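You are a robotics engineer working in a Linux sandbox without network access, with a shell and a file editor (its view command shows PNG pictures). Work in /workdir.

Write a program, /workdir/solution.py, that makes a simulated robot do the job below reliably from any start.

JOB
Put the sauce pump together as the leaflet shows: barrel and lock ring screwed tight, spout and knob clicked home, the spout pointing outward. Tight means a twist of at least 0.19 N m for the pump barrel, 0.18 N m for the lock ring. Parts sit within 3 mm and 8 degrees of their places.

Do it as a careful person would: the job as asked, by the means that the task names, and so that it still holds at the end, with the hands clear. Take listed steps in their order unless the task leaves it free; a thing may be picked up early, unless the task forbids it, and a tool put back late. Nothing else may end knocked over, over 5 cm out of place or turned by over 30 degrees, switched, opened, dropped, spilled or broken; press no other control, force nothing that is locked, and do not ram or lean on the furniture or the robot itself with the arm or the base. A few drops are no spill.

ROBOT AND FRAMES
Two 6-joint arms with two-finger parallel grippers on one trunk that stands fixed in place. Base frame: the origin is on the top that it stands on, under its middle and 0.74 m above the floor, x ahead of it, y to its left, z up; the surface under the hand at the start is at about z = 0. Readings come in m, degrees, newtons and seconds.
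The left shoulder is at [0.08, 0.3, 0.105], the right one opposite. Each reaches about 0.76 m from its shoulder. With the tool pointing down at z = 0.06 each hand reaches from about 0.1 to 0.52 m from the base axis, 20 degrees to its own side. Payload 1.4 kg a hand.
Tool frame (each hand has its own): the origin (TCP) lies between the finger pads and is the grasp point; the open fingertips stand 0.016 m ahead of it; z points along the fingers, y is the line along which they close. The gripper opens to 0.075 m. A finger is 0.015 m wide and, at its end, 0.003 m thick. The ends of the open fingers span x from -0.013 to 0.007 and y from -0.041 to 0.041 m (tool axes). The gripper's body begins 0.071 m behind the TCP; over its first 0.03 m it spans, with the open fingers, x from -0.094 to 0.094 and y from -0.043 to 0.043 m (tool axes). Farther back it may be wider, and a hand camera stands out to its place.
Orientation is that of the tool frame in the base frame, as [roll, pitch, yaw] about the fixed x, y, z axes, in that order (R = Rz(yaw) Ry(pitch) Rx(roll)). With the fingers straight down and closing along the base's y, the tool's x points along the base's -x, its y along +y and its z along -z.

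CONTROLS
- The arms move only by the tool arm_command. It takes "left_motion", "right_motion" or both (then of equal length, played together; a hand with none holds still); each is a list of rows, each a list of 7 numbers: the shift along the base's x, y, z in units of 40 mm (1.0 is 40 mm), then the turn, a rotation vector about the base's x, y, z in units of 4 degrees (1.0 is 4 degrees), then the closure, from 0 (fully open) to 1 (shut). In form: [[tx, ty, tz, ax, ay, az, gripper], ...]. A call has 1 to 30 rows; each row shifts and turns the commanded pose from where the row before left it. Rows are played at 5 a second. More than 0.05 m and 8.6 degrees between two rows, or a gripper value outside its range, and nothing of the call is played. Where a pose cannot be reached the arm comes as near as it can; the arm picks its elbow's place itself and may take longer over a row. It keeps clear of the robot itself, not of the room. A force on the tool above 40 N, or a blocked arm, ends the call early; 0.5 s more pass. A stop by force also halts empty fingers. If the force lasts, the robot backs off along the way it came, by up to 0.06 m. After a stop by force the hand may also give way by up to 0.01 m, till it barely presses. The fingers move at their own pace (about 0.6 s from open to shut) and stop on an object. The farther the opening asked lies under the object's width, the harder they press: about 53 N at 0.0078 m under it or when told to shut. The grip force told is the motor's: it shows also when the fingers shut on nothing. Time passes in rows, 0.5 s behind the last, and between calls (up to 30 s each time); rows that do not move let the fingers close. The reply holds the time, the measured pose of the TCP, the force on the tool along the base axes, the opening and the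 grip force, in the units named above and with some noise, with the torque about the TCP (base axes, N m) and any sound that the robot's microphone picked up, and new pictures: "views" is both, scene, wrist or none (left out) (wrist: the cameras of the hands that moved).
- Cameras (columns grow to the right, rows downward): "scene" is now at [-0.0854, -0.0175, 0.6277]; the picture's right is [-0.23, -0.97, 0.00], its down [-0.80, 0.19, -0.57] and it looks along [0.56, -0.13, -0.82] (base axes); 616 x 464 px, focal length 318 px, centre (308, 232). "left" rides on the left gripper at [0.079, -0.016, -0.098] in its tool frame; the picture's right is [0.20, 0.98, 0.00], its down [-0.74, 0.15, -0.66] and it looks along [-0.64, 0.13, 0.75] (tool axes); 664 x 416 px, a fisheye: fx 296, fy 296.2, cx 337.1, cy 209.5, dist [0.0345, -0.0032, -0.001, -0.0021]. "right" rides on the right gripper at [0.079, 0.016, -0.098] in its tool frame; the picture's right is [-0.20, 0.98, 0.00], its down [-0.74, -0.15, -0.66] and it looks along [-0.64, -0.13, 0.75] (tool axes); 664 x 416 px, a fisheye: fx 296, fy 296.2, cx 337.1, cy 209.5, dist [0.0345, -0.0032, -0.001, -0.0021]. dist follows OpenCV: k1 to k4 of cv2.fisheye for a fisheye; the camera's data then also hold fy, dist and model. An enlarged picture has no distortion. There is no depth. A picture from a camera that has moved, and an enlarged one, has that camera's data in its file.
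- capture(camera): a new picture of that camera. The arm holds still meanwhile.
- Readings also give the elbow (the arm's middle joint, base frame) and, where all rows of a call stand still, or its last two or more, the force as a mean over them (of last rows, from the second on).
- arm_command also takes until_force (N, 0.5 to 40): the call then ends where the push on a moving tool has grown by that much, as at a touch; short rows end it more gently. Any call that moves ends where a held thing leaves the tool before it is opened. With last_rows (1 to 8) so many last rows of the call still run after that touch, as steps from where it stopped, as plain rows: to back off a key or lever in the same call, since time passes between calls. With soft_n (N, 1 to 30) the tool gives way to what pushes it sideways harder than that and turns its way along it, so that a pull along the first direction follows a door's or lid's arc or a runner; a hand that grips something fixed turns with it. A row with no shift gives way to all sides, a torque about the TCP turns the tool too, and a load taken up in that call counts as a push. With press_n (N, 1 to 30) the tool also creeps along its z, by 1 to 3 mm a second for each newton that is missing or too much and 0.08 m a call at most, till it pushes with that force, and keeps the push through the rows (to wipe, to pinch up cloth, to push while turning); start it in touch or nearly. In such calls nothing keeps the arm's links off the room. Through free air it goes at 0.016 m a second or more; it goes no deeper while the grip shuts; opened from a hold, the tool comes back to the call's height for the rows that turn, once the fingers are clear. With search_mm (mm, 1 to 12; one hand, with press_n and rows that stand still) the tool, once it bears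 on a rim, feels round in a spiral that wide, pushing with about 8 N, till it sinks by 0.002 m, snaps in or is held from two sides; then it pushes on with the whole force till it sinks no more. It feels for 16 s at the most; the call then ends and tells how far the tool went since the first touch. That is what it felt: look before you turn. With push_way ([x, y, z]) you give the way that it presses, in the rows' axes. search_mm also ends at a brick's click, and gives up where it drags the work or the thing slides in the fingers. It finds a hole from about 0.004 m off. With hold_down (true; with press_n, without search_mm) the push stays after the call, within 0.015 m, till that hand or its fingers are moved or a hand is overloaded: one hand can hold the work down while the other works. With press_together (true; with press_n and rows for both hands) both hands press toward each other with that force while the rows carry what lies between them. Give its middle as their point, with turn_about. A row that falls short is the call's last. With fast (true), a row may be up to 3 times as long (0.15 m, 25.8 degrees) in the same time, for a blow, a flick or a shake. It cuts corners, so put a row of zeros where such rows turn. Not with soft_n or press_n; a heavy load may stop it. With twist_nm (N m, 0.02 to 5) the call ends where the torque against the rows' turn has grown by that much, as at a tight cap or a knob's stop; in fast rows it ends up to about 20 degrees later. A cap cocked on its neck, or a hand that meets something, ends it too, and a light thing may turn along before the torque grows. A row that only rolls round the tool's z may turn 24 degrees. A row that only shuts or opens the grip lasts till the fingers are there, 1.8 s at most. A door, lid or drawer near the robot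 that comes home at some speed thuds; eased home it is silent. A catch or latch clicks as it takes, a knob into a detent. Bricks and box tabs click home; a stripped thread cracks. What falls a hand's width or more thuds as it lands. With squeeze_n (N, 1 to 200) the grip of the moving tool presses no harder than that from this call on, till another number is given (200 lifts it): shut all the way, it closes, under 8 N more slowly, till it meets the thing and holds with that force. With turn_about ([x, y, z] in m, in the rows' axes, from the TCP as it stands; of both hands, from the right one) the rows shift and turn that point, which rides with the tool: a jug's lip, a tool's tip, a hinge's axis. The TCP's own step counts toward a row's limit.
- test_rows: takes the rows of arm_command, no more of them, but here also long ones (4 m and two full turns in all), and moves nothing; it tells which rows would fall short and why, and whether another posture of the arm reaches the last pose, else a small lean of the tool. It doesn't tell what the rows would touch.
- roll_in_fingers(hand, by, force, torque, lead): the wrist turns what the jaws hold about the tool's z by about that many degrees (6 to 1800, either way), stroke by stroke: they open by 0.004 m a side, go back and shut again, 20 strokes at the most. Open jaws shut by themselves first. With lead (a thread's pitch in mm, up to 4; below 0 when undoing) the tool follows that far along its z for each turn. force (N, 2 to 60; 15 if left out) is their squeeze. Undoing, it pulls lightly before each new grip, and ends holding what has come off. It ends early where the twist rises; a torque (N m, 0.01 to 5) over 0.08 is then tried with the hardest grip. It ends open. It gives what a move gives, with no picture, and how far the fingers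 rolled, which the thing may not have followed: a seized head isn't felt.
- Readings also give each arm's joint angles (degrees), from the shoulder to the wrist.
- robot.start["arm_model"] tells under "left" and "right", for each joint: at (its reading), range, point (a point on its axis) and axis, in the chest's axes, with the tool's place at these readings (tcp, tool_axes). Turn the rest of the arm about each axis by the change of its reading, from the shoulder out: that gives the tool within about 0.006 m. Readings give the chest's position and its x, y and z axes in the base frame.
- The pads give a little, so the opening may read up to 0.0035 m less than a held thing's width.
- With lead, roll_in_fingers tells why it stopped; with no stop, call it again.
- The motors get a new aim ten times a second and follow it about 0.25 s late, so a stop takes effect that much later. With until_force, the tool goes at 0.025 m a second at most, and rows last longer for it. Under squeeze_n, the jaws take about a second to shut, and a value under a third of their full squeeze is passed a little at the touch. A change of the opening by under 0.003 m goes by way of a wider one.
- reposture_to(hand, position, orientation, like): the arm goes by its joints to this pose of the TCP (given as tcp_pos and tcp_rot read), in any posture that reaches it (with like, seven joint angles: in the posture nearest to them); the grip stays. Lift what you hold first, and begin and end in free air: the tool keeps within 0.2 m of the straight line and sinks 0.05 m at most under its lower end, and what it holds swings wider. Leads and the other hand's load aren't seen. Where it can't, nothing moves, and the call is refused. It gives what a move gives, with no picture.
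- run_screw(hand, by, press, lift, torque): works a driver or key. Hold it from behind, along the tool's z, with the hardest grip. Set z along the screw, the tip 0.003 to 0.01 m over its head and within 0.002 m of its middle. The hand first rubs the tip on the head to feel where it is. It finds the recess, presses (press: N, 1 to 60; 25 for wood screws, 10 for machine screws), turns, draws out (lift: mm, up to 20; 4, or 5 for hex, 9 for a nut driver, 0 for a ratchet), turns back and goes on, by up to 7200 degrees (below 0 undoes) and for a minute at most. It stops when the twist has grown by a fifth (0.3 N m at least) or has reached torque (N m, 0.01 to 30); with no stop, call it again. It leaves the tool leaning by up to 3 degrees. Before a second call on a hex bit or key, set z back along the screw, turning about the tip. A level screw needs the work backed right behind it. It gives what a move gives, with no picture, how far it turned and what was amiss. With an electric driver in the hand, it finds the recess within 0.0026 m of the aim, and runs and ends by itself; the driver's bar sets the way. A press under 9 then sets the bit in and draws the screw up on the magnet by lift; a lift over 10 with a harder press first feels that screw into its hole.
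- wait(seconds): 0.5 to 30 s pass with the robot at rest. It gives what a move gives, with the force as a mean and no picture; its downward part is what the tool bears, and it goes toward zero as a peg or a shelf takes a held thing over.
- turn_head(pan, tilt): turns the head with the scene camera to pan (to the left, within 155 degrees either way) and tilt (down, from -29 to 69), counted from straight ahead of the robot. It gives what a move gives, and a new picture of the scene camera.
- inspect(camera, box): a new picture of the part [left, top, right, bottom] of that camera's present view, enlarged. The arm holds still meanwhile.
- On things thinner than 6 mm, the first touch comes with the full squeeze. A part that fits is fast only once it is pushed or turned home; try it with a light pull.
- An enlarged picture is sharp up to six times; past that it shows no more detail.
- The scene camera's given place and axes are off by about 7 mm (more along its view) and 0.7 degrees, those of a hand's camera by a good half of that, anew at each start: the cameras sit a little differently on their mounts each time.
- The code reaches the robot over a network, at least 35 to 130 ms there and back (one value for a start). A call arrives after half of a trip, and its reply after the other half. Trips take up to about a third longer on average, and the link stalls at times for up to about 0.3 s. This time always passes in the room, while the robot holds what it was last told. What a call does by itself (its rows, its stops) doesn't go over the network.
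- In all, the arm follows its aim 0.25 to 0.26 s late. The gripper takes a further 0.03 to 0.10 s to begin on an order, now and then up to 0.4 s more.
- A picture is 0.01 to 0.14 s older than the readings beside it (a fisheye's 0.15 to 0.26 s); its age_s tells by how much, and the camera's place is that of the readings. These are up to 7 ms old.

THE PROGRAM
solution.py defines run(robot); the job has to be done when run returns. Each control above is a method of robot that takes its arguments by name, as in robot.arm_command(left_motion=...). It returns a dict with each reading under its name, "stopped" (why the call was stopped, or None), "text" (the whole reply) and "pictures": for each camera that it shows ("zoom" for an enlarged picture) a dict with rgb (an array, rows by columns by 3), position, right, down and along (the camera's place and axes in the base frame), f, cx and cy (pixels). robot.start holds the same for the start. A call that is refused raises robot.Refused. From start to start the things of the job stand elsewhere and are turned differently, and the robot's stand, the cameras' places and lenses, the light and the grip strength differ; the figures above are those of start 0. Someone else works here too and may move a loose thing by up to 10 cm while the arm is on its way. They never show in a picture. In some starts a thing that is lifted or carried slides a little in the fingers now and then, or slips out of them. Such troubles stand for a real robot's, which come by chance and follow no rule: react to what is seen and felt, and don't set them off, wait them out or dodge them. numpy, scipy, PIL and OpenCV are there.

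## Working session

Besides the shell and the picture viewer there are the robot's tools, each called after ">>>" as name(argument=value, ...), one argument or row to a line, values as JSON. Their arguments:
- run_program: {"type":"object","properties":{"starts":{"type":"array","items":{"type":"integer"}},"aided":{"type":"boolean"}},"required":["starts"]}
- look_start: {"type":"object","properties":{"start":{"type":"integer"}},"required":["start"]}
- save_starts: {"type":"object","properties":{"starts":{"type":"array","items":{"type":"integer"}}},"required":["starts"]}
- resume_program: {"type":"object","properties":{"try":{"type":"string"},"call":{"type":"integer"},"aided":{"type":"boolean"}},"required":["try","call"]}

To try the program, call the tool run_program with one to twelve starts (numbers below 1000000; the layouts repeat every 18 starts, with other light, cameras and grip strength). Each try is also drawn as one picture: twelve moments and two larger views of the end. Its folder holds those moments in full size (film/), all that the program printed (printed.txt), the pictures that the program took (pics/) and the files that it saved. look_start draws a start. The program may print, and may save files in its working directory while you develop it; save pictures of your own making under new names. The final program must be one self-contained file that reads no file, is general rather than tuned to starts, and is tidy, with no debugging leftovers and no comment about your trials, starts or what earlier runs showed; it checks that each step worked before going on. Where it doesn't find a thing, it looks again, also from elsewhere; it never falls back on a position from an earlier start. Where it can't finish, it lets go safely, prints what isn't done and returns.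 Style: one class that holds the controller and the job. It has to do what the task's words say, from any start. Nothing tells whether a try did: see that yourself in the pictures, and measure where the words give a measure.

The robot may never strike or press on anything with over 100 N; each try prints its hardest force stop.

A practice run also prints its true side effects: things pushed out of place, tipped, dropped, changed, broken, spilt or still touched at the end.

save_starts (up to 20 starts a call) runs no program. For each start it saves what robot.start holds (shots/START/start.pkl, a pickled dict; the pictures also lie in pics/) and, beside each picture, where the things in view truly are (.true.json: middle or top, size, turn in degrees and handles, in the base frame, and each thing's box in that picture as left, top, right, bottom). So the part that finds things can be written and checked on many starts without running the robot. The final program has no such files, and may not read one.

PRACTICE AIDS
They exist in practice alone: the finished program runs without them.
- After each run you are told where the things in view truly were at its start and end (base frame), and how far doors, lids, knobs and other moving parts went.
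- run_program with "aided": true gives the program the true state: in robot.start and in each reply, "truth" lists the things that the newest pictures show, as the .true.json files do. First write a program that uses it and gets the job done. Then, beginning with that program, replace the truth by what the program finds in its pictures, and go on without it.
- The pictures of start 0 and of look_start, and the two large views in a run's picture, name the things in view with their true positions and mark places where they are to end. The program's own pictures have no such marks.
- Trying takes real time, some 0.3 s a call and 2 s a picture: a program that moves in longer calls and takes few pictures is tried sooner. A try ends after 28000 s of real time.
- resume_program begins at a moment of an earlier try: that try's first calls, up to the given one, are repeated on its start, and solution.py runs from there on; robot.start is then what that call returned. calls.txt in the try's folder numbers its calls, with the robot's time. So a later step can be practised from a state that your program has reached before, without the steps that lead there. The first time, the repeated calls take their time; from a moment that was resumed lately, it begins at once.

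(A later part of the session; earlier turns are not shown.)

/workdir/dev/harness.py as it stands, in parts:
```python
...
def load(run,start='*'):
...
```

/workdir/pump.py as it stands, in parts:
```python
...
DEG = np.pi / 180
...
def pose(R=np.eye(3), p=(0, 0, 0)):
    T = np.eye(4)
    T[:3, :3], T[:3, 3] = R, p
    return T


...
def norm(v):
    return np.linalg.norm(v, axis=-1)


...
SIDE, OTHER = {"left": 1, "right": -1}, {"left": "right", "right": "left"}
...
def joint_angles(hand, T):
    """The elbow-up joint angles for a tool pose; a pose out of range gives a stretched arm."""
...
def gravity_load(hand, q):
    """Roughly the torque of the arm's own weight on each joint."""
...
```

```bash
cd /workdir && cat > dev/t_limit.py <<'E'
import sys;sys.path[:0]=['/workdir','/workdir/dev']
from harness import *
from pump import *
np.set_printoptions(precision=1,suppress=True,linewidth=220)
for run,s in [(36,k) for k in range(6)]+[(37,k) for k in (6,7,8,9,11,12,13,15,16,17)]:
    L=load(run,s);st=pickle.load(open(L['dir']+'/cp_end.pkl','rb'))[1]
    for h in SIDE:
        a=st['arms'][h];best=[]
        for e in L['log']:
            if h+'_motion' in e['args']:
                r=e['reply'];q=joint_angles(h,pose(Rotation.from_euler('xyz',r[h+'_tcp_rot'],degrees=True).as_matrix(),r[h+'_tcp_pos']))
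                t=q+a.errors[6:12]+a.errors[12:18]*gravity_load(h,q);best.append((q[3]/DEG,t[3]/DEG,e['n']))
        best.sort(reverse=True)
        print(s,h[0],'off',a.errors[6:12]/DEG,'max j4 read/true',np.array(best[:3]).ravel())
E
python3 dev/t_limit.py
```

```text
0 l off [-0.1  0.5 -0.4 -0.7  0.4 -1.1] max j4 read/true [ 87.7  87.   42.   87.6  86.9 427.   87.6  86.9 441. ]
0 r off [-0.4  0.3  0.6  2.5 -1.4 -2.8] max j4 read/true [ 87.8  90.3  81.   85.4  87.8  63.   83.7  86.2 148. ]
1 l off [ 0.6 -0.3  1.6  2.5  0.7  4.6] max j4 read/true [ 87.8  90.4  42.   86.8  89.4 227.   85.   87.5  24. ]
1 r off [ 0.4  0.5 -0.3 -4.   0.3  2.9] max j4 read/true [ 87.3  83.3  85.   87.   83.1 156.   85.1  81.1  67. ]
2 l off [-0.1  0.3 -0.6 -0.6 -0.   0.7] max j4 read/true [ 87.2  86.6  42.   85.1  84.4  24.   85.   84.4 518. ]
2 r off [0.3 0.4 0.5 0.8 1.7 1.5] max j4 read/true [ 87.5  88.3  85.   85.3  86.1  67.   83.3  84.2 184. ]
3 l off [-0.   0.   1.  -0.6 -0.2 -0.4] max j4 read/true [ 87.5  86.9  42.   86.5  85.9 413.   85.4  84.7  24. ]
3 r off [-0.3  1.2 -1.1  1.4 -1.1  4.4] max j4 read/true [ 87.2  88.7  85.   85.8  87.2 151.   85.6  87.   67. ]
4 l off [-0.5 -0.5 -0.1 -1.  -2.5  0.2] max j4 read/true [ 87.8  86.9  42.   85.7  84.8 415.   85.3  84.3  24. ]
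4 r off [-0.1  0.6  0.1  3.2 -0.1  3.8] max j4 read/true [196.6 199.6 501.   87.7  90.9  81.   85.2  88.3  63. ]
5 l off [0.4 0.3 0.1 3.5 0.9 1.4] max j4 read/true [ 87.6  91.1  42.   86.   89.5 582.   85.5  89.  762. ]
5 r off [ 0.6  0.3 -0.2 -2.6  1.1  1.1] max j4 read/true [ 87.5  84.9  81.   85.1  82.5  63.   82.9  80.3 107. ]
6 l off [-0.2  0.5  0.7 -1.6 -0.4  0.4] max j4 read/true [ 87.3  85.7  42.   85.5  83.9  24.   85.4  83.9 246. ]
6 r off [-0.1  0.5  0.2  2.3 -0.4  0.3] max j4 read/true [ 87.6  90.   85.   87.6  89.9 610.   86.9  89.2 585. ]
7 l off [-0.2  0.7  0.3  1.1 -1.8 -0.1] max j4 read/true [ 87.6  88.7  42.   85.6  86.7  24.   85.5  86.6 367. ]
7 r off [-0.  -0.1  0.5  1.   0.2  0.6] max j4 read/true [ 87.7  88.8  83.   86.5  87.5 571.   86.5  87.5 570. ]
8 l off [-0.4 -0.2  0.5  5.2 -3.3  0.4] max j4 read/true [ 87.6  92.9  42.   85.4  91.2 956.   85.4  91.2 927. ]
8 r off [ 0.3  0.8  0.2 -3.5 -0.4  0. ] max j4 read/true [ 87.9  84.4 368.   87.9  84.4 367.   87.6  84.1 123. ]
9 l off [-0.2  0.5  0.8 -2.8 -0.7  3.3] max j4 read/true [ 87.6  84.8  42.   87.2  84.4 642.   87.1  84.3 656. ]
9 r off [ 0.4 -0.2  0.6 -1.4  1.3 -0.3] max j4 read/true [ 88.1  87.  472.   87.7  86.4 484.   87.7  86.3 353. ]
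11 l off [-0.1 -0.2  0.8  0.3 -0.9 -0.7] max j4 read/true [ 87.9  88.2 640.   87.7  87.9 348.   87.6  88.   42. ]
11 r off [-0.4  0.7  0.3  0.5 -2.   1.5] max j4 read/true [ 87.8  88.3 366.   87.8  88.3 367.   87.6  88.2  83. ]
12 l off [ 0.2 -0.   1.1 -0.4  1.4  2.8] max j4 read/true [ 88.2  87.8 635.   87.8  87.4 663.   87.7  87.3 609. ]
12 r off [ 0.2  0.4 -0.1  0.7  1.   0.8] max j4 read/true [ 87.2  87.9  85.   85.4  86.   67.   84.   84.6 158. ]
13 l off [ 0.2  0.1  0.2 -4.5  2.   2.2] max j4 read/true [ 87.4  82.9  42.   86.6  82.1 262.   85.5  81.  194. ]
13 r off [-0.1  0.3  1.   1.2  0.5 -7.9] max j4 read/true [ 87.8  89.1 683.   87.6  88.9  83.   87.6  88.8 712. ]
15 l off [-0.4 -0.7  1.  -2.5 -0.4  0.2] max j4 read/true [ 87.6  85.1  43.   85.9  83.4 136.   85.9  83.4 135. ]
15 r off [-0.9 -0.7  0.   2.2 -2.2  2.6] max j4 read/true [ 87.5  89.8  82.   86.   88.3 158.   85.9  88.1 161. ]
16 l off [ 0.4  0.4  0.7 -0.   1.7 -1.4] max j4 read/true [ 87.6  87.7  42.   87.1  87.1 149.   85.6  85.6 283. ]
16 r off [ 0.3  0.2  0.3  2.3  2.1 -1.2] max j4 read/true [ 87.5  89.9  85.   86.6  88.9 401.   86.6  88.9 402. ]
17 l off [ 0.1 -0.3  1.3  0.4  0.1  0.5] max j4 read/true [ 87.8  88.2  42.   87.6  88.  674.   87.6  88.  673. ]
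17 r off [ 0.2 -0.1  0.7 -0.5  0.8 -0. ] max j4 read/true [ 87.6  87.2  83.   87.4  87.  599.   87.4  86.9 598. ]
```

```bash
cd /workdir
cat > dev/t_moved.py <<'E'
import sys;sys.path[:0]=['/workdir','/workdir/dev']
from harness import *
np.set_printoptions(precision=0,suppress=True,linewidth=220)
for run,s in [(36,k) for k in range(6)]+[(37,k) for k in (6,7,8,9,11,12,13,15,16,17)] if len(sys.argv)<2 else [(int(sys.argv[1]),int(a)) for a in sys.argv[2:]]:
    L=load(run,s);last={};shut=0
    for e in L['log']:
        r=e['reply']
        if min(e['state']['left_grasp_force'],0) or max(e['state']['left_grasp_force'],e['state']['right_grasp_force'])>3: shut=e['n'];sp=[np.array(e['state'][h+'_tcp_pos']) for h in('left','right') if e['state'][h+'_grasp_force']>3][0];grips=last.setdefault('g',[]);grips.append((e['n'],sp))
        if not r['pictures']: continue
        for t in r.get('truth',[]):
            c=np.array(t['centre']);k=t['name']
            if 'collar' in k: continue
            if k in last:
                n,p,yaw=last[k]
                near=any(m>=n and np.linalg.norm((g-p)[:2])<0.04 for m,g in last.get('g',[]))
                if np.linalg.norm(c-p)>0.008 and not near: print(run,s,k,f'calls {n}->{e["n"]}',p*1e3,c*1e3,'yaw',yaw,t['yaw'],'clock',e['state']['clock'])
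            last[k]=(e['n'],c,t['yaw'])
E
python3 dev/t_moved.py; for s in 8 13; do grep -n "PICK\|checkpoint\|TROUBLE" runs/037_start$s/log.txt | head -16 | cut -c1-150; done
```

```text
36 0 jet strainer calls 5->5 [ 259. -497.   16.] [ 259. -453.   16.] yaw 90.0 90.0 clock 17.3
36 0 jet strainer calls 5->6 [ 259. -453.   16.] [ 259. -497.   16.] yaw 90.0 90.0 clock 17.3
36 0 jet strainer calls 6->6 [ 259. -497.   16.] [ 259. -453.   16.] yaw 90.0 90.0 clock 17.3
36 0 jet strainer calls 6->7 [ 259. -453.   16.] [ 259. -497.   16.] yaw 90.0 90.0 clock 17.3
36 0 jet strainer calls 7->7 [ 259. -497.   16.] [ 259. -453.   16.] yaw 90.0 90.0 clock 17.3
36 0 jet strainer calls 7->8 [ 259. -453.   16.] [ 259. -497.   16.] yaw 90.0 90.0 clock 17.3
36 0 jet strainer calls 8->8 [ 259. -497.   16.] [ 259. -453.   16.] yaw 90.0 90.0 clock 17.3
36 0 jet strainer calls 8->9 [ 259. -453.   16.] [ 259. -497.   16.] yaw 90.0 90.0 clock 17.3
36 0 jet strainer calls 9->9 [ 259. -497.   16.] [ 259. -453.   16.] yaw 90.0 90.0 clock 17.3
36 0 jet strainer calls 9->10 [ 259. -453.   16.] [ 259. -497.   16.] yaw 90.0 90.0 clock 17.3
36 0 jet strainer calls 10->10 [ 259. -497.   16.] [ 259. -453.   16.] yaw 90.0 90.0 clock 17.3
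36 0 jet strainer calls 10->11 [ 259. -453.   16.] [ 259. -497.   16.] yaw 90.0 90.0 clock 17.3
36 0 jet strainer calls 11->11 [ 259. -497.   16.] [ 259. -453.   16.] yaw 90.0 90.0 clock 17.3
36 0 jet strainer calls 11->12 [ 259. -453.   16.] [ 259. -497.   16.] yaw 90.0 90.0 clock 17.3
36 0 jet strainer calls 12->12 [ 259. -497.   16.] [ 259. -453.   16.] yaw 90.0 90.0 clock 17.3
36 0 jet strainer calls 12->13 [ 259. -453.   16.] [ 259. -497.   16.] yaw 90.0 90.0 clock 17.3
36 0 jet strainer calls 13->13 [ 259. -497.   16.] [ 259. -453.   16.] yaw 90.0 90.0 clock 17.3
36 0 jet strainer calls 13->14 [ 259. -453.   16.] [ 259. -497.   16.] yaw 90.0 90.0 clock 17.3
36 0 jet strainer calls 14->14 [ 259. -497.   16.] [ 259. -453.   16.] yaw 90.0 90.0 clock 17.3
36 0 jet strainer calls 14->15 [ 259. -453.   16.] [ 259. -497.   16.] yaw 90.0 90.0 clock 17.3
36 0 jet strainer calls 15->15 [ 259. -497.   16.] [ 259. -453.   16.] yaw 90.0 90.0 clock 17.3
36 0 jet strainer calls 15->16 [ 259. -453.   16.] [ 259. -497.   16.] yaw 90.0 90.0 clock 17.3
36 0 jet strainer calls 16->16 [ 259. -497.   16.] [ 259. -453.   16.] yaw 90.0 90.0 clock 17.3
36 0 jet strainer calls 16->17 [ 259. -453.   16.] [ 259. -497.   16.] yaw 90.0 90.0 clock 17.3
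36 0 jet strainer calls 17->17 [ 259. -497.   16.] [ 259. -453.   16.] yaw 90.0 90.0 clock 17.3
36 0 jet strainer calls 17->18 [ 259. -453.   16.] [ 259. -497.   16.] yaw 90.0 90.0 clock 17.3
36 0 jet strainer calls 18->18 [ 259. -497.   16.] [ 259. -453.   16.] yaw 90.0 90.0 clock 17.3
36 0 jet strainer calls 18->21 [ 259. -453.   16.] [ 259. -497.   16.] yaw 90.0 90.0 clock 50.6
36 0 jet strainer calls 21->21 [ 259. -497.   16.] [ 259. -453.   16.] yaw 90.0 90.0 clock 50.6
36 0 jet strainer calls 21->23 [ 259. -453.   16.] [ 259. -497.   16.] yaw 90.0 90.0 clock 52.7
36 0 jet strainer calls 23->23 [ 259. -497.   16.] [ 259. -453.   16.] yaw 90.0 90.0 clock 52.7
36 0 jet strainer calls 23->25 [ 259. -453.   16.] [ 259. -497.   16.] yaw 90.0 90.0 clock 56.3
36 0 jet strainer calls 25->25 [ 259. -497.   16.] [ 259. -453.   16.] yaw 90.0 90.0 clock 56.3
36 0 jet strainer calls 25->27 [ 259. -453.   16.] [ 259. -497.   16.] yaw 90.0 90.0 clock 58.3
36 0 jet strainer calls 29->29 [ 259. -497.   16.] [ 259. -453.   16.] yaw 90.0 90.0 clock 60.4
36 0 jet strainer calls 29->31 [ 259. -453.   16.] [ 259. -497.   16.] yaw 90.0 90.0 clock 62.9
36 0 jet strainer calls 35->35 [ 259. -497.   16.] [ 259. -453.   16.] yaw 90.0 90.0 clock 67.9
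36 0 jet strainer calls 35->37 [ 259. -453.   16.] [ 259. -497.   16.] yaw 90.0 90.0 clock 72.2
36 0 jet strainer calls 37->37 [ 259. -497.   16.] [ 259. -453.   16.] yaw 90.0 90.0 clock 72.2
36 0 jet strainer calls 37->39 [ 259. -453.   16.] [ 259. -497.   16.] yaw 90.0 90.0 clock 74.7
36 0 jet strainer calls 39->39 [ 259. -497.   16.] [ 259. -453.   16.] yaw 90.0 90.0 clock 74.7
36 0 jet strainer calls 39->41 [ 259. -453.   16.] [ 259. -497.   16.] yaw 90.0 90.0 clock 77.2
36 0 jet strainer calls 41->41 [ 259. -497.   16.] [ 259. -453.   16.] yaw 90.0 90.0 clock 77.2
36 0 jet strainer calls 41->43 [ 259. -453.   16.] [ 259. -497.   16.] yaw 90.0 90.0 clock 79.1
36 0 jet strainer calls 43->43 [ 259. -497.   16.] [ 259. -453.   16.] yaw 90.0 90.0 clock 79.1
36 0 jet strainer calls 43->45 [ 259. -453.   16.] [ 259. -497.   16.] yaw 90.0 90.0 clock 85.8
36 0 jet strainer calls 45->45 [ 259. -497.   16.] [ 259. -453.   16.] yaw 90.0 90.0 clock 85.8
36 0 jet strainer calls 45->47 [ 259. -453.   16.] [ 259. -497.   16.] yaw 90.0 90.0 clock 89.8
36 0 jet strainer calls 47->47 [ 259. -497.   16.] [ 259. -453.   16.] yaw 90.0 90.0 clock 89.8
36 0 jet strainer calls 47->49 [ 259. -453.   16.] [ 259. -497.   16.] yaw 90.0 90.0 clock 93.8
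36 0 jet strainer calls 51->51 [ 259. -497.   16.] [ 259. -453.   16.] yaw 90.0 90.0 clock 98.9
36 0 jet strainer calls 51->53 [ 259. -453.   16.] [ 259. -497.   16.] yaw 90.0 90.0 clock 103.0
36 0 jet strainer calls 53->53 [ 259. -497.   16.] [ 259. -453.   16.] yaw 90.0 90.0 clock 103.0
36 0 jet strainer calls 53->55 [ 259. -453.   16.] [ 259. -497.   16.] yaw 90.0 90.0 clock 106.7
36 0 jet strainer calls 55->55 [ 259. -497.   16.] [ 259. -453.   16.] yaw 90.0 90.0 clock 106.7
36 0 jet strainer calls 60->60 [ 259. -453.   16.] [ 303. -453.   16.] yaw 90.0 90.0 clock 126.4
36 0 jet strainer calls 60->60 [ 303. -453.   16.] [ 347. -453.   16.] yaw 90.0 90.0 clock 126.4
36 0 jet strainer calls 60->62 [ 347. -453.   16.] [ 259. -453.   16.] yaw 90.0 90.0 clock 128.6
36 0 jet strainer calls 62->62 [ 259. -453.   16.] [ 303. -453.   16.] yaw 90.0 90.0 clock 128.6
36 0 jet strainer calls 62->64 [ 303. -453.   16.] [ 259. -453.   16.] yaw 90.0 90.0 clock 132.2
36 0 jet strainer calls 64->64 [ 259. -453.   16.] [ 303. -453.   16.] yaw 90.0 90.0 clock 132.2
36 0 jet strainer calls 64->66 [ 303. -453.   16.] [ 347. -453.   16.] yaw 90.0 90.0 clock 134.3
36 0 jet strainer calls 66->66 [ 347. -453.   16.] [ 303. -453.   16.] yaw 90.0 90.0 clock 134.3
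36 0 jet strainer calls 66->68 [ 303. -453.   16.] [ 391. -453.   16.] yaw 90.0 90.0 clock 136.4
36 0 jet strainer calls 68->68 [ 391. -453.   16.] [ 347. -453.   16.] yaw 90.0 90.0 clock 136.4
36 0 jet strainer calls 68->72 [ 347. -453.   16.] [ 259. -453.   16.] yaw 90.0 90.0 clock 141.8
36 0 jet strainer calls 80->80 [ 259. -453.   16.] [ 303. -453.   16.] yaw 90.0 90.0 clock 153.5
36 0 jet strainer calls 80->82 [ 303. -453.   16.] [ 259. -453.   16.] yaw 90.0 90.0 clock 155.5
36 0 jet strainer calls 82->82 [ 259. -453.   16.] [ 303. -453.   16.] yaw 90.0 90.0 clock 155.5
36 0 jet strainer calls 82->84 [ 303. -453.   16.] [ 259. -453.   16.] yaw 90.0 90.0 clock 162.4
36 0 jet strainer calls 84->84 [ 259. -453.   16.] [ 303. -453.   16.] yaw 90.0 90.0 clock 162.4
36 0 jet strainer calls 84->84 [ 303. -453.   16.] [ 347. -453.   16.] yaw 90.0 90.0 clock 162.4
36 0 jet strainer calls 84->86 [ 347. -453.   16.] [ 391. -453.   16.] yaw 90.0 90.0 clock 166.3
36 0 jet strainer calls 86->86 [ 391. -453.   16.] [ 347. -453.   16.] yaw 90.0 90.0 clock 166.3
36 0 jet strainer calls 86->88 [ 347. -453.   16.] [ 303. -453.   16.] yaw 90.0 90.0 clock 172.1
36 0 jet strainer calls 88->88 [ 303. -453.   16.] [ 347. -453.   16.] yaw 90.0 90.0 clock 172.1
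36 0 jet strainer calls 88->96 [ 347. -453.   16.] [ 259. -453.   16.] yaw 90.0 90.0 clock 188.2
36 0 jet strainer calls 96->96 [ 259. -453.   16.] [ 303. -453.   16.] yaw 90.0 90.0 clock 188.2
36 0 jet strainer calls 96->103 [ 303. -453.   16.] [ 259. -497.   16.] yaw 90.0 90.0 clock 215.3
36 0 jet strainer calls 103->103 [ 259. -497.   16.] [ 259. -453.   16.] yaw 90.0 90.0 clock 215.3
36 0 jet strainer calls 103->110 [ 259. -453.   16.] [ 259. -497.   16.] yaw 90.0 90.0 clock 225.6
36 0 jet strainer calls 110->110 [ 259. -497.   16.] [ 259. -453.   16.] yaw 90.0 90.0 clock 225.6
36 0 jet strainer calls 110->114 [ 259. -453.   16.] [ 259. -497.   16.] yaw 90.0 90.0 clock 235.4
36 0 jet strainer calls 137->137 [ 259. -497.   16.] [ 259. -453.   16.] yaw 90.0 90.0 clock 275.4
36 0 jet strainer calls 137->143 [ 259. -453.   16.] [ 259. -497.   16.] yaw 90.0 90.0 clock 285.4
36 0 jet strainer calls 143->143 [ 259. -497.   16.] [ 259. -453.   16.] yaw 90.0 90.0 clock 285.4
36 0 jet strainer calls 143->146 [ 259. -453.   16.] [ 259. -497.   16.] yaw 90.0 90.0 clock 297.8
36 0 jet strainer calls 146->146 [ 259. -497.   16.] [ 259. -453.   16.] yaw 90.0 90.0 clock 297.8
36 0 jet strainer calls 159->181 [ 259. -453.   16.] [ 259. -497.   16.] yaw 90.0 90.0 clock 354.0
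36 0 jet strainer calls 181->181 [ 259. -497.   16.] [ 259. -453.   16.] yaw 90.0 90.0 clock 354.0
36 0 jet strainer calls 181->182 [ 259. -453.   16.] [ 259. -497.   16.] yaw 90.0 90.0 clock 354.0
36 0 jet strainer calls 182->182 [ 259. -497.   16.] [ 259. -453.   16.] yaw 90.0 90.0 clock 354.0
36 0 jet strainer calls 182->187 [ 259. -453.   16.] [ 303. -453.   16.] yaw 90.0 90.0 clock 366.3
36 0 jet strainer calls 187->187 [ 303. -453.   16.] [ 347. -453.   16.] yaw 90.0 90.0 clock 366.3
36 0 jet strainer calls 187->194 [ 347. -453.   16.] [ 303. -453.   16.] yaw 90.0 90.0 clock 374.9
36 0 jet strainer calls 194->194 [ 303. -453.   16.] [ 347. -453.   16.] yaw 90.0 90.0 clock 374.9
36 0 jet strainer calls 194->211 [ 347. -453.   16.] [ 259. -497.   16.] yaw 90.0 90.0 clock 406.0
36 0 jet strainer calls 211->211 [ 259. -497.   16.] [ 259. -453.   16.] yaw 90.0 90.0 clock 406.0
36 0 jet strainer calls 211->212 [ 259. -453.   16.] [ 259. -497.   16.] yaw 90.0 90.0 clock 406.0
36 0 jet strainer calls 212->212 [ 259. -497.   16.] [ 259. -453.   16.] yaw 90.0 90.0 clock 406.0
36 0 jet strainer calls 212->217 [ 259. -453.   16.] [ 259. -497.   16.] yaw 90.0 90.0 clock 417.9
36 0 jet strainer calls 227->227 [ 259. -497.   16.] [ 259. -453.   16.] yaw 90.0 90.0 clock 431.4
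36 0 jet strainer calls 227->232 [ 259. -453.   16.] [ 259. -497.   16.] yaw 90.0 90.0 clock 436.8
36 0 jet strainer calls 232->232 [ 259. -497.   16.] [ 259. -453.   16.] yaw 90.0 90.0 clock 436.8
36 0 jet strainer calls 232->242 [ 259. -453.   16.] [ 259. -497.   16.] yaw 90.0 90.0 clock 452.0
36 0 jet strainer calls 242->242 [ 259. -497.   16.] [ 259. -453.   16.] yaw 90.0 90.0 clock 452.0
36 0 jet strainer calls 242->252 [ 259. -453.   16.] [ 259. -497.   16.] yaw 90.0 90.0 clock 474.8
36 0 jet strainer calls 252->252 [ 259. -497.   16.] [ 259. -453.   16.] yaw 90.0 90.0 clock 474.8
36 0 jet strainer calls 252->263 [ 259. -453.   16.] [ 259. -497.   16.] yaw 90.0 90.0 clock 496.4
36 0 jet strainer calls 263->263 [ 259. -497.   16.] [ 259. -453.   16.] yaw 90.0 90.0 clock 496.4
36 0 jet strainer calls 263->273 [ 259. -453.   16.] [ 259. -497.   16.] yaw 90.0 90.0 clock 517.9
36 0 jet strainer calls 273->273 [ 259. -497.   16.] [ 259. -453.   16.] yaw 90.0 90.0 clock 517.9
36 0 jet strainer calls 273->283 [ 259. -453.   16.] [ 259. -497.   16.] yaw 90.0 90.0 clock 539.5
36 0 jet strainer calls 283->283 [ 259. -497.   16.] [ 259. -453.   16.] yaw 90.0 90.0 clock 539.5
36 0 jet strainer calls 283->294 [ 259. -453.   16.] [ 259. -497.   16.] yaw 90.0 90.0 clock 561.9
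36 0 jet strainer calls 294->294 [ 259. -497.   16.] [ 259. -453.   16.] yaw 90.0 90.0 clock 561.9
36 0 jet strainer calls 294->305 [ 259. -453.   16.] [ 259. -497.   16.] yaw 90.0 90.0 clock 580.9
36 0 jet strainer calls 305->305 [ 259. -497.   16.] [ 259. -453.   16.] yaw 90.0 90.0 clock 580.9
36 0 jet strainer calls 305->316 [ 259. -453.   16.] [ 259. -497.   16.] yaw 90.0 90.0 clock 607.5
36 0 jet strainer calls 316->316 [ 259. -497.   16.] [ 259. -453.   16.] yaw 90.0 90.0 clock 607.5
36 0 jet strainer calls 316->317 [ 259. -453.   16.] [ 259. -497.   16.] yaw 90.0 90.0 clock 607.5
36 0 jet strainer calls 317->317 [ 259. -497.   16.] [ 259. -453.   16.] yaw 90.0 90.0 clock 607.5
36 0 jet strainer calls 322->322 [ 259. -453.   16.] [ 303. -453.   16.] yaw 90.0 90.0 clock 620.9
36 0 jet strainer calls 322->330 [ 303. -453.   16.] [ 259. -453.   16.] yaw 90.0 90.0 clock 630.7
36 0 jet strainer calls 330->330 [ 259. -453.   16.] [ 303. -453.   16.] yaw 90.0 90.0 clock 630.7
36 0 jet strainer calls 330->349 [ 303. -453.   16.] [ 259. -497.   16.] yaw 90.0 90.0 clock 679.5
36 0 jet strainer calls 349->349 [ 259. -497.   16.] [ 259. -453.   16.] yaw 90.0 90.0 clock 679.5
36 0 jet strainer calls 349->350 [ 259. -453.   16.] [ 259. -497.   16.] yaw 90.0 90.0 clock 679.5
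36 0 jet strainer calls 350->350 [ 259. -497.   16.] [ 259. -453.   16.] yaw 90.0 90.0 clock 679.5
36 0 jet strainer calls 363->381 [ 259. -453.   16.] [ 259. -497.   16.] yaw 90.0 90.0 clock 738.7
36 0 jet strainer calls 381->381 [ 259. -497.   16.] [ 259. -453.   16.] yaw 90.0 90.0 clock 738.7
36 0 jet strainer calls 381->382 [ 259. -453.   16.] [ 259. -497.   16.] yaw 90.0 90.0 clock 738.7
36 0 jet strainer calls 382->382 [ 259. -497.   16.] [ 259. -453.   16.] yaw 90.0 90.0 clock 738.7
36 0 jet strainer calls 382->412 [ 259. -453.   16.] [ 259. -497.   16.] yaw 90.0 90.0 clock 798.8
36 0 jet strainer calls 412->412 [ 259. -497.   16.] [ 259. -453.   16.] yaw 90.0 90.0 clock 798.8
36 0 jet strainer calls 412->413 [ 259. -453.   16.] [ 259. -497.   16.] yaw 90.0 90.0 clock 798.8
36 0 jet strainer calls 413->413 [ 259. -497.   16.] [ 259. -453.   16.] yaw 90.0 90.0 clock 798.8
36 0 jet strainer calls 413->418 [ 259. -453.   16.] [ 259. -497.   16.] yaw 90.0 90.0 clock 812.9
36 0 jet strainer calls 430->430 [ 259. -497.   16.] [ 259. -453.   16.] yaw 90.0 90.0 clock 832.7
36 0 jet strainer calls 430->435 [ 259. -453.   16.] [ 259. -497.   16.] yaw 90.0 90.0 clock 839.4
36 0 jet strainer calls 435->435 [ 259. -497.   16.] [ 259. -453.   16.] yaw 90.0 90.0 clock 839.4
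36 0 jet strainer calls 435->444 [ 259. -453.   16.] [ 259. -497.   16.] yaw 90.0 90.0 clock 862.4
36 0 jet strainer calls 444->444 [ 259. -497.   16.] [ 259. -453.   16.] yaw 90.0 90.0 clock 862.4
36 0 jet strainer calls 444->445 [ 259. -453.   16.] [ 259. -497.   16.] yaw 90.0 90.0 clock 862.4
36 0 jet strainer calls 445->445 [ 259. -497.   16.] [ 259. -453.   16.] yaw 90.0 90.0 clock 862.4
36 0 jet strainer calls 445->450 [ 259. -453.   16.] [ 391. -453.   16.] yaw 90.0 90.0 clock 875.8
36 0 jet strainer calls 457->474 [ 391. -453.   16.] [ 259. -497.   16.] yaw 90.0 90.0 clock 926.1
36 0 jet strainer calls 474->474 [ 259. -497.   16.] [ 259. -453.   16.] yaw 90.0 90.0 clock 926.1
36 0 jet strainer calls 474->475 [ 259. -453.   16.] [ 259. -497.   16.] yaw 90.0 90.0 clock 926.1
36 0 jet strainer calls 475->475 [ 259. -497.   16.] [ 259. -453.   16.] yaw 90.0 90.0 clock 926.1
36 0 jet strainer calls 475->480 [ 259. -453.   16.] [ 391. -453.   16.] yaw 90.0 90.0 clock 938.9
36 0 jet strainer calls 480->480 [ 391. -453.   16.] [ 347. -453.   16.] yaw 90.0 90.0 clock 938.9
36 0 jet strainer calls 480->488 [ 347. -453.   16.] [ 391. -453.   16.] yaw 90.0 90.0 clock 948.5
36 0 jet strainer calls 488->488 [ 391. -453.   16.] [ 347. -453.   16.] yaw 90.0 90.0 clock 948.5
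< truncated lines 155-3411 >
... 259. -353.   16.] [ 303. -353.   16.] yaw 90.0 90.0 clock 361.6
37 17 jet strainer calls 155->163 [ 303. -353.   16.] [ 259. -353.   16.] yaw 90.0 90.0 clock 373.2
37 17 jet strainer calls 163->163 [ 259. -353.   16.] [ 303. -353.   16.] yaw 90.0 90.0 clock 373.2
37 17 jet strainer calls 163->166 [ 303. -353.   16.] [ 259. -353.   16.] yaw 90.0 90.0 clock 378.4
37 17 jet strainer calls 166->166 [ 259. -353.   16.] [ 303. -353.   16.] yaw 90.0 90.0 clock 378.4
37 17 jet strainer calls 166->171 [ 303. -353.   16.] [ 259. -353.   16.] yaw 90.0 90.0 clock 385.2
37 17 jet strainer calls 171->171 [ 259. -353.   16.] [ 303. -353.   16.] yaw 90.0 90.0 clock 385.2
37 17 jet strainer calls 171->176 [ 303. -353.   16.] [ 259. -353.   16.] yaw 90.0 90.0 clock 390.7
37 17 jet strainer calls 176->176 [ 259. -353.   16.] [ 303. -353.   16.] yaw 90.0 90.0 clock 390.7
37 17 jet strainer calls 176->181 [ 303. -353.   16.] [ 259. -353.   16.] yaw 90.0 90.0 clock 396.0
37 17 jet strainer calls 181->181 [ 259. -353.   16.] [ 303. -353.   16.] yaw 90.0 90.0 clock 396.0
37 17 jet strainer calls 181->186 [ 303. -353.   16.] [ 259. -353.   16.] yaw 90.0 90.0 clock 401.1
37 17 jet strainer calls 186->186 [ 259. -353.   16.] [ 303. -353.   16.] yaw 90.0 90.0 clock 401.1
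37 17 jet strainer calls 195->198 [ 303. -353.   16.] [ 259. -397.   16.] yaw 90.0 90.0 clock 427.1
37 17 jet strainer calls 199->204 [ 259. -397.   16.] [ 259. -353.   16.] yaw 90.0 90.0 clock 442.5
37 17 jet strainer calls 204->204 [ 259. -353.   16.] [ 303. -353.   16.] yaw 90.0 90.0 clock 442.5
37 17 jet strainer calls 204->208 [ 303. -353.   16.] [ 259. -353.   16.] yaw 90.0 90.0 clock 455.5
37 17 jet strainer calls 208->208 [ 259. -353.   16.] [ 303. -353.   16.] yaw 90.0 90.0 clock 455.5
37 17 jet strainer calls 208->216 [ 303. -353.   16.] [ 259. -353.   16.] yaw 90.0 90.0 clock 468.0
37 17 jet strainer calls 216->216 [ 259. -353.   16.] [ 303. -353.   16.] yaw 90.0 90.0 clock 468.0
37 17 jet strainer calls 216->219 [ 303. -353.   16.] [ 259. -353.   16.] yaw 90.0 90.0 clock 472.2
37 17 jet strainer calls 233->243 [ 259. -353.   16.] [ 303. -353.   16.] yaw 90.0 90.0 clock 506.0
37 17 jet strainer calls 243->246 [ 303. -353.   16.] [ 259. -397.   16.] yaw 90.0 90.0 clock 518.5
37 17 jet strainer calls 247->262 [ 259. -397.   16.] [ 259. -353.   16.] yaw 90.0 90.0 clock 551.0
37 17 jet strainer calls 262->262 [ 259. -353.   16.] [ 303. -353.   16.] yaw 90.0 90.0 clock 551.0
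37 17 jet strainer calls 262->267 [ 303. -353.   16.] [ 259. -353.   16.] yaw 90.0 90.0 clock 559.0
37 17 jet strainer calls 267->267 [ 259. -353.   16.] [ 303. -353.   16.] yaw 90.0 90.0 clock 559.0
37 17 jet strainer calls 267->276 [ 303. -353.   16.] [ 259. -353.   16.] yaw 90.0 90.0 clock 575.6
37 17 jet strainer calls 276->276 [ 259. -353.   16.] [ 303. -353.   16.] yaw 90.0 90.0 clock 575.6
37 17 jet strainer calls 276->290 [ 303. -353.   16.] [ 259. -353.   16.] yaw 90.0 90.0 clock 607.8
37 17 jet strainer calls 290->290 [ 259. -353.   16.] [ 303. -353.   16.] yaw 90.0 90.0 clock 607.8
37 17 jet strainer calls 290->305 [ 303. -353.   16.] [ 259. -353.   16.] yaw 90.0 90.0 clock 641.0
37 17 jet strainer calls 305->305 [ 259. -353.   16.] [ 303. -353.   16.] yaw 90.0 90.0 clock 641.0
37 17 jet strainer calls 305->319 [ 303. -353.   16.] [ 259. -353.   16.] yaw 90.0 90.0 clock 673.0
37 17 jet strainer calls 319->319 [ 259. -353.   16.] [ 303. -353.   16.] yaw 90.0 90.0 clock 673.0
37 17 jet strainer calls 319->334 [ 303. -353.   16.] [ 259. -353.   16.] yaw 90.0 90.0 clock 705.4
37 17 jet strainer calls 334->334 [ 259. -353.   16.] [ 303. -353.   16.] yaw 90.0 90.0 clock 705.4
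37 17 jet strainer calls 334->349 [ 303. -353.   16.] [ 259. -353.   16.] yaw 90.0 90.0 clock 737.4
37 17 jet strainer calls 349->349 [ 259. -353.   16.] [ 303. -353.   16.] yaw 90.0 90.0 clock 737.4
37 17 jet strainer calls 349->363 [ 303. -353.   16.] [ 259. -353.   16.] yaw 90.0 90.0 clock 769.0
37 17 jet strainer calls 363->363 [ 259. -353.   16.] [ 303. -353.   16.] yaw 90.0 90.0 clock 769.0
37 17 jet strainer calls 363->377 [ 303. -353.   16.] [ 259. -353.   16.] yaw 90.0 90.0 clock 795.3
37 17 jet strainer calls 377->377 [ 259. -353.   16.] [ 303. -353.   16.] yaw 90.0 90.0 clock 795.3
37 17 jet strainer calls 377->388 [ 303. -353.   16.] [ 259. -353.   16.] yaw 90.0 90.0 clock 812.2
37 17 jet strainer calls 388->388 [ 259. -353.   16.] [ 303. -353.   16.] yaw 90.0 90.0 clock 812.2
37 17 jet strainer calls 388->391 [ 303. -353.   16.] [ 259. -397.   16.] yaw 90.0 90.0 clock 823.7
37 17 jet strainer calls 392->397 [ 259. -397.   16.] [ 303. -353.   16.] yaw 90.0 90.0 clock 842.4
37 17 jet strainer calls 397->397 [ 303. -353.   16.] [ 259. -353.   16.] yaw 90.0 90.0 clock 842.4
37 17 jet strainer calls 411->411 [ 259. -353.   16.] [ 303. -353.   16.] yaw 90.0 90.0 clock 871.4
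37 17 jet strainer calls 411->416 [ 303. -353.   16.] [ 259. -353.   16.] yaw 90.0 90.0 clock 880.0
37 17 jet strainer calls 416->416 [ 259. -353.   16.] [ 303. -353.   16.] yaw 90.0 90.0 clock 880.0
37 17 jet strainer calls 426->426 [ 303. -353.   16.] [ 259. -353.   16.] yaw 90.0 90.0 clock 898.1
37 17 jet strainer calls 426->429 [ 259. -353.   16.] [ 259. -397.   16.] yaw 90.0 90.0 clock 907.6
37 17 jet strainer calls 430->435 [ 259. -397.   16.] [ 303. -353.   16.] yaw 90.0 90.0 clock 924.9
37 17 jet strainer calls 445->448 [ 303. -353.   16.] [ 259. -353.   16.] yaw 90.0 90.0 clock 946.6
37 17 jet strainer calls 448->448 [ 259. -353.   16.] [ 303. -353.   16.] yaw 90.0 90.0 clock 946.6
37 17 jet strainer calls 448->453 [ 303. -353.   16.] [ 259. -353.   16.] yaw 90.0 90.0 clock 953.0
37 17 jet strainer calls 453->453 [ 259. -353.   16.] [ 303. -353.   16.] yaw 90.0 90.0 clock 953.0
37 17 jet strainer calls 453->463 [ 303. -353.   16.] [ 259. -397.   16.] yaw 90.0 90.0 clock 981.1
37 17 jet strainer calls 475->478 [ 259. -397.   16.] [ 259. -353.   16.] yaw 90.0 90.0 clock 1014.2
37 17 jet strainer calls 478->478 [ 259. -353.   16.] [ 303. -353.   16.] yaw 90.0 90.0 clock 1014.2
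37 17 jet strainer calls 478->483 [ 303. -353.   16.] [ 259. -353.   16.] yaw 90.0 90.0 clock 1026.4
37 17 jet strainer calls 483->483 [ 259. -353.   16.] [ 303. -353.   16.] yaw 90.0 90.0 clock 1026.4
37 17 jet strainer calls 483->492 [ 303. -353.   16.] [ 259. -397.   16.] yaw 90.0 90.0 clock 1057.5
37 17 jet strainer calls 493->511 [ 259. -397.   16.] [ 259. -353.   16.] yaw 90.0 90.0 clock 1106.7
37 17 jet strainer calls 511->511 [ 259. -353.   16.] [ 303. -353.   16.] yaw 90.0 90.0 clock 1106.7
37 17 jet strainer calls 511->516 [ 303. -353.   16.] [ 259. -353.   16.] yaw 90.0 90.0 clock 1115.2
37 17 jet strainer calls 516->516 [ 259. -353.   16.] [ 303. -353.   16.] yaw 90.0 90.0 clock 1115.2
37 17 jet strainer calls 516->525 [ 303. -353.   16.] [ 259. -397.   16.] yaw 90.0 90.0 clock 1140.7
37 17 jet strainer calls 526->531 [ 259. -397.   16.] [ 303. -353.   16.] yaw 90.0 90.0 clock 1156.3
37 17 jet strainer calls 538->541 [ 303. -353.   16.] [ 259. -353.   16.] yaw 90.0 90.0 clock 1178.7
37 17 jet strainer calls 541->541 [ 259. -353.   16.] [ 303. -353.   16.] yaw 90.0 90.0 clock 1178.7
37 17 jet strainer calls 541->546 [ 303. -353.   16.] [ 259. -353.   16.] yaw 90.0 90.0 clock 1188.0
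37 17 jet strainer calls 546->546 [ 259. -353.   16.] [ 303. -353.   16.] yaw 90.0 90.0 clock 1188.0
37 17 jet strainer calls 546->556 [ 303. -353.   16.] [ 259. -397.   16.] yaw 90.0 90.0 clock 1220.9
37 17 jet strainer calls 557->562 [ 259. -397.   16.] [ 303. -353.   16.] yaw 90.0 90.0 clock 1240.8
37 17 jet strainer calls 570->573 [ 303. -353.   16.] [ 259. -353.   16.] yaw 90.0 90.0 clock 1260.0
37 17 jet strainer calls 573->573 [ 259. -353.   16.] [ 303. -353.   16.] yaw 90.0 90.0 clock 1260.0
37 17 jet strainer calls 573->578 [ 303. -353.   16.] [ 259. -353.   16.] yaw 90.0 90.0 clock 1268.0
37 17 jet strainer calls 578->578 [ 259. -353.   16.] [ 303. -353.   16.] yaw 90.0 90.0 clock 1268.0
37 17 jet strainer calls 578->588 [ 303. -353.   16.] [ 259. -353.   16.] yaw 90.0 90.0 clock 1293.3
37 17 jet strainer calls 588->588 [ 259. -353.   16.] [ 303. -353.   16.] yaw 90.0 90.0 clock 1293.3
37 17 jet strainer calls 588->602 [ 303. -353.   16.] [ 259. -353.   16.] yaw 90.0 90.0 clock 1323.9
37 17 jet strainer calls 602->602 [ 259. -353.   16.] [ 303. -353.   16.] yaw 90.0 90.0 clock 1323.9
37 17 jet strainer calls 602->616 [ 303. -353.   16.] [ 259. -353.   16.] yaw 90.0 90.0 clock 1353.2
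37 17 jet strainer calls 616->616 [ 259. -353.   16.] [ 303. -353.   16.] yaw 90.0 90.0 clock 1353.2
37 17 jet strainer calls 616->630 [ 303. -353.   16.] [ 259. -353.   16.] yaw 90.0 90.0 clock 1382.5
37 17 jet strainer calls 630->630 [ 259. -353.   16.] [ 303. -353.   16.] yaw 90.0 90.0 clock 1382.5
37 17 jet strainer calls 630->644 [ 303. -353.   16.] [ 259. -353.   16.] yaw 90.0 90.0 clock 1413.4
37 17 jet strainer calls 644->644 [ 259. -353.   16.] [ 303. -353.   16.] yaw 90.0 90.0 clock 1413.4
37 17 jet strainer calls 644->658 [ 303. -353.   16.] [ 259. -353.   16.] yaw 90.0 90.0 clock 1443.2
37 17 jet strainer calls 658->658 [ 259. -353.   16.] [ 303. -353.   16.] yaw 90.0 90.0 clock 1443.2
37 17 jet strainer calls 658->675 [ 303. -353.   16.] [ 259. -353.   16.] yaw 90.0 90.0 clock 1497.1
37 17 jet strainer calls 675->675 [ 259. -353.   16.] [ 303. -353.   16.] yaw 90.0 90.0 clock 1497.1
37 17 jet strainer calls 675->689 [ 303. -353.   16.] [ 259. -353.   16.] yaw 90.0 90.0 clock 1523.3
37 17 jet strainer calls 689->689 [ 259. -353.   16.] [ 303. -353.   16.] yaw 90.0 90.0 clock 1523.3
37 17 jet strainer calls 689->704 [ 303. -353.   16.] [ 259. -353.   16.] yaw 90.0 90.0 clock 1545.2
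37 17 jet strainer calls 704->704 [ 259. -353.   16.] [ 303. -353.   16.] yaw 90.0 90.0 clock 1545.2
37 17 jet strainer calls 704->715 [ 303. -353.   16.] [ 259. -353.   16.] yaw 90.0 90.0 clock 1562.9
37 17 jet strainer calls 715->715 [ 259. -353.   16.] [ 303. -353.   16.] yaw 90.0 90.0 clock 1562.9
37 17 jet strainer calls 715->718 [ 303. -353.   16.] [ 259. -397.   16.] yaw 90.0 90.0 clock 1574.3
37 17 jet strainer calls 719->724 [ 259. -397.   16.] [ 259. -353.   16.] yaw 90.0 90.0 clock 1593.4
37 17 jet strainer calls 724->724 [ 259. -353.   16.] [ 303. -353.   16.] yaw 90.0 90.0 clock 1593.4
37 17 jet strainer calls 724->732 [ 303. -353.   16.] [ 259. -353.   16.] yaw 90.0 90.0 clock 1604.0
37 17 jet strainer calls 732->732 [ 259. -353.   16.] [ 303. -353.   16.] yaw 90.0 90.0 clock 1604.0
37 17 jet strainer calls 732->735 [ 303. -353.   16.] [ 259. -353.   16.] yaw 90.0 90.0 clock 1611.5
37 17 jet strainer calls 735->735 [ 259. -353.   16.] [ 303. -353.   16.] yaw 90.0 90.0 clock 1611.5
37 17 jet strainer calls 735->740 [ 303. -353.   16.] [ 259. -353.   16.] yaw 90.0 90.0 clock 1619.1
37 17 jet strainer calls 740->740 [ 259. -353.   16.] [ 303. -353.   16.] yaw 90.0 90.0 clock 1619.1
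37 17 jet strainer calls 740->749 [ 303. -353.   16.] [ 259. -397.   16.] yaw 90.0 90.0 clock 1643.5
37 17 jet strainer calls 750->755 [ 259. -397.   16.] [ 259. -353.   16.] yaw 90.0 90.0 clock 1660.2
37 17 jet strainer calls 755->755 [ 259. -353.   16.] [ 303. -353.   16.] yaw 90.0 90.0 clock 1660.2
37 17 jet strainer calls 755->755 [ 303. -353.   16.] [ 259. -397.   16.] yaw 90.0 90.0 clock 1660.2
37 17 jet strainer calls 755->762 [ 259. -397.   16.] [ 259. -353.   16.] yaw 90.0 90.0 clock 1669.7
37 17 jet strainer calls 762->762 [ 259. -353.   16.] [ 303. -353.   16.] yaw 90.0 90.0 clock 1669.7
37 17 jet strainer calls 762->762 [ 303. -353.   16.] [ 259. -397.   16.] yaw 90.0 90.0 clock 1669.7
37 17 jet strainer calls 762->765 [ 259. -397.   16.] [ 259. -353.   16.] yaw 90.0 90.0 clock 1676.1
37 17 jet strainer calls 765->765 [ 259. -353.   16.] [ 303. -353.   16.] yaw 90.0 90.0 clock 1676.1
37 17 jet strainer calls 765->770 [ 303. -353.   16.] [ 259. -353.   16.] yaw 90.0 90.0 clock 1682.0
37 17 jet strainer calls 770->770 [ 259. -353.   16.] [ 303. -353.   16.] yaw 90.0 90.0 clock 1682.0
37 17 jet strainer calls 770->779 [ 303. -353.   16.] [ 259. -397.   16.] yaw 90.0 90.0 clock 1704.8
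37 17 jet strainer calls 780->785 [ 259. -397.   16.] [ 303. -353.   16.] yaw 90.0 90.0 clock 1721.5
37 17 jet strainer calls 785->785 [ 303. -353.   16.] [ 259. -353.   16.] yaw 90.0 90.0 clock 1721.5
37 17 jet strainer calls 785->792 [ 259. -353.   16.] [ 303. -353.   16.] yaw 90.0 90.0 clock 1731.5
37 17 jet strainer calls 792->792 [ 303. -353.   16.] [ 259. -353.   16.] yaw 90.0 90.0 clock 1731.5
37 17 jet strainer calls 795->795 [ 259. -353.   16.] [ 303. -353.   16.] yaw 90.0 90.0 clock 1737.8
37 17 jet strainer calls 795->800 [ 303. -353.   16.] [ 259. -353.   16.] yaw 90.0 90.0 clock 1744.7
37 17 jet strainer calls 800->800 [ 259. -353.   16.] [ 303. -353.   16.] yaw 90.0 90.0 clock 1744.7
37 17 jet strainer calls 800->809 [ 303. -353.   16.] [ 259. -397.   16.] yaw 90.0 90.0 clock 1765.9
1:[0] ## checkpoint survey clock 0.0 cpu 1
16:[18] ## checkpoint calibrate_left clock 16.8 cpu 26
17:[59] ## checkpoint calibrate_right clock 186.7 cpu 49
18:[100] ## checkpoint lay_foot clock 288.1 cpu 59
37:[147] PICK collar right tilt 0 merit 3.0 at [103.48 -38.36]
43:[172] PICK foot left tilt 0 merit 2.9 at [290.39 176.84]
49:[195] PICK foot left tilt 0 merit 2.6 at [329.34 180.04]
57:[220] ## checkpoint large_ball clock 579.0 cpu 79
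59:[225] PICK ring right tilt 0 merit 2.8 at [ 411.74 -116.98]
65:[247] PICK large ball right tilt 0 merit 2.6 at [ 398.03 -148.28]
74:[262] TROUBLE the pump is not where it was ['install', 'insert', 'insert', 'align', 'fit_pump', 'fit_pump']
93:[293] PICK large ball right tilt 0 merit 1.8 at [ 397.21 -150.12]
106:[326] ## checkpoint small_ball clock 810.8 cpu 137
130:[393] PICK small ball left tilt 0 merit 2.7 at [227.73 103.51]
144:[430] TROUBLE the small ball cannot be lined up with its seat ['install', 'insert', 'insert', 'align']
162:[461] PICK small ball left tilt 0 merit 1.8 at [242.5  118.37]
1:[0] ## checkpoint survey clock 0.0 cpu 1
16:[18] ## checkpoint calibrate_left clock 17.4 cpu 43
17:[59] ## checkpoint calibrate_right clock 124.3 cpu 53
18:[100] ## checkpoint lay_foot clock 225.7 cpu 62
19:[100] PICK foot right tilt 0 merit 2.8 at [ 177.89 -215.12]
21:[105] TROUBLE the foot is not where it was ['lay_foot', 'fetch', 'pick', 'pick']
36:[120] PICK foot left tilt 15 merit 2.9 at [ 162.94 -117.42]
43:[146] ## checkpoint large_ball clock 347.3 cpu 99
45:[151] PICK large ball right tilt 0 merit 3.0 at [ 335.21 -119.14]
60:[192] ## checkpoint small_ball clock 439.7 cpu 106
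62:[197] PICK small ball left tilt 0 merit 3.0 at [208.96  -7.  ]
76:[235] TROUBLE the small ball cannot be lined up with its seat ['install', 'insert', 'insert', 'align']
94:[265] PICK small ball right tilt 0 merit 2.5 at [225.  -25.4]
107:[302] ## checkpoint barrel clock 680.0 cpu 159
108:[302] PICK barrel left tilt 15 merit 2.8 at [138.3  170.25]
158:[452] ## checkpoint spring clock 1040.0 cpu 180
```

```bash
cd /workdir && sed -i "s/if 'collar' in k: continue/if 'collar' in k or sum(u['name']==k for u in r['truth'])>1 or c[1]<-0.34 or 'strainer' in k: continue/" dev/t_moved.py && python3 dev/t_moved.py | head -30 | cut -c1-160
```

```text
36 3 small ball calls 582->593 [146. -12.  25.] [131. -12.  25.] yaw 30.0 26.0 clock 1160.1
36 3 spout tube calls 582->593 [139.  13.  97.] [119.  11.  97.] yaw 107.0 119.0 clock 1160.1
36 4 pump lid calls 442->450 [325. 150.   7.] [324. 150.  31.] yaw 0.0 0.0 clock 835.3
36 4 small ball calls 595->605 [272.  39.  25.] [285.  26.  25.] yaw -19.0 -41.0 clock 1137.3
36 4 spout tube calls 595->605 [282.  64.  97.] [300.  48.  97.] yaw 69.0 56.0 clock 1137.3
36 5 valve foot calls 47->49 [298.  14.  22.] [240.  70.  22.] yaw -136.0 -104.0 clock 92.2
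37 8 valve foot calls 220->225 [201. -16.  22.] [253. -14.  22.] yaw 90.0 92.0 clock 595.0
37 8 spout tube calls 810->821 [247.  46. 165.] [248.  46.  97.] yaw 94.0 94.0 clock 1919.3
37 9 small ball calls 317->331 [217.  60.  25.] [228.  58.  25.] yaw 169.0 159.0 clock 628.6
37 9 pump lid calls 449->454 [377. -18.   7.] [308.  22.   7.] yaw -96.0 -91.0 clock 861.1
37 13 valve foot calls 96->98 [ 169. -191.   22.] [155. -93.  22.] yaw 110.0 108.0 clock 211.6
37 15 return spring calls 48->50 [285. 111.  18.] [346. 187.  18.] yaw 113.0 123.0 clock 85.5
```

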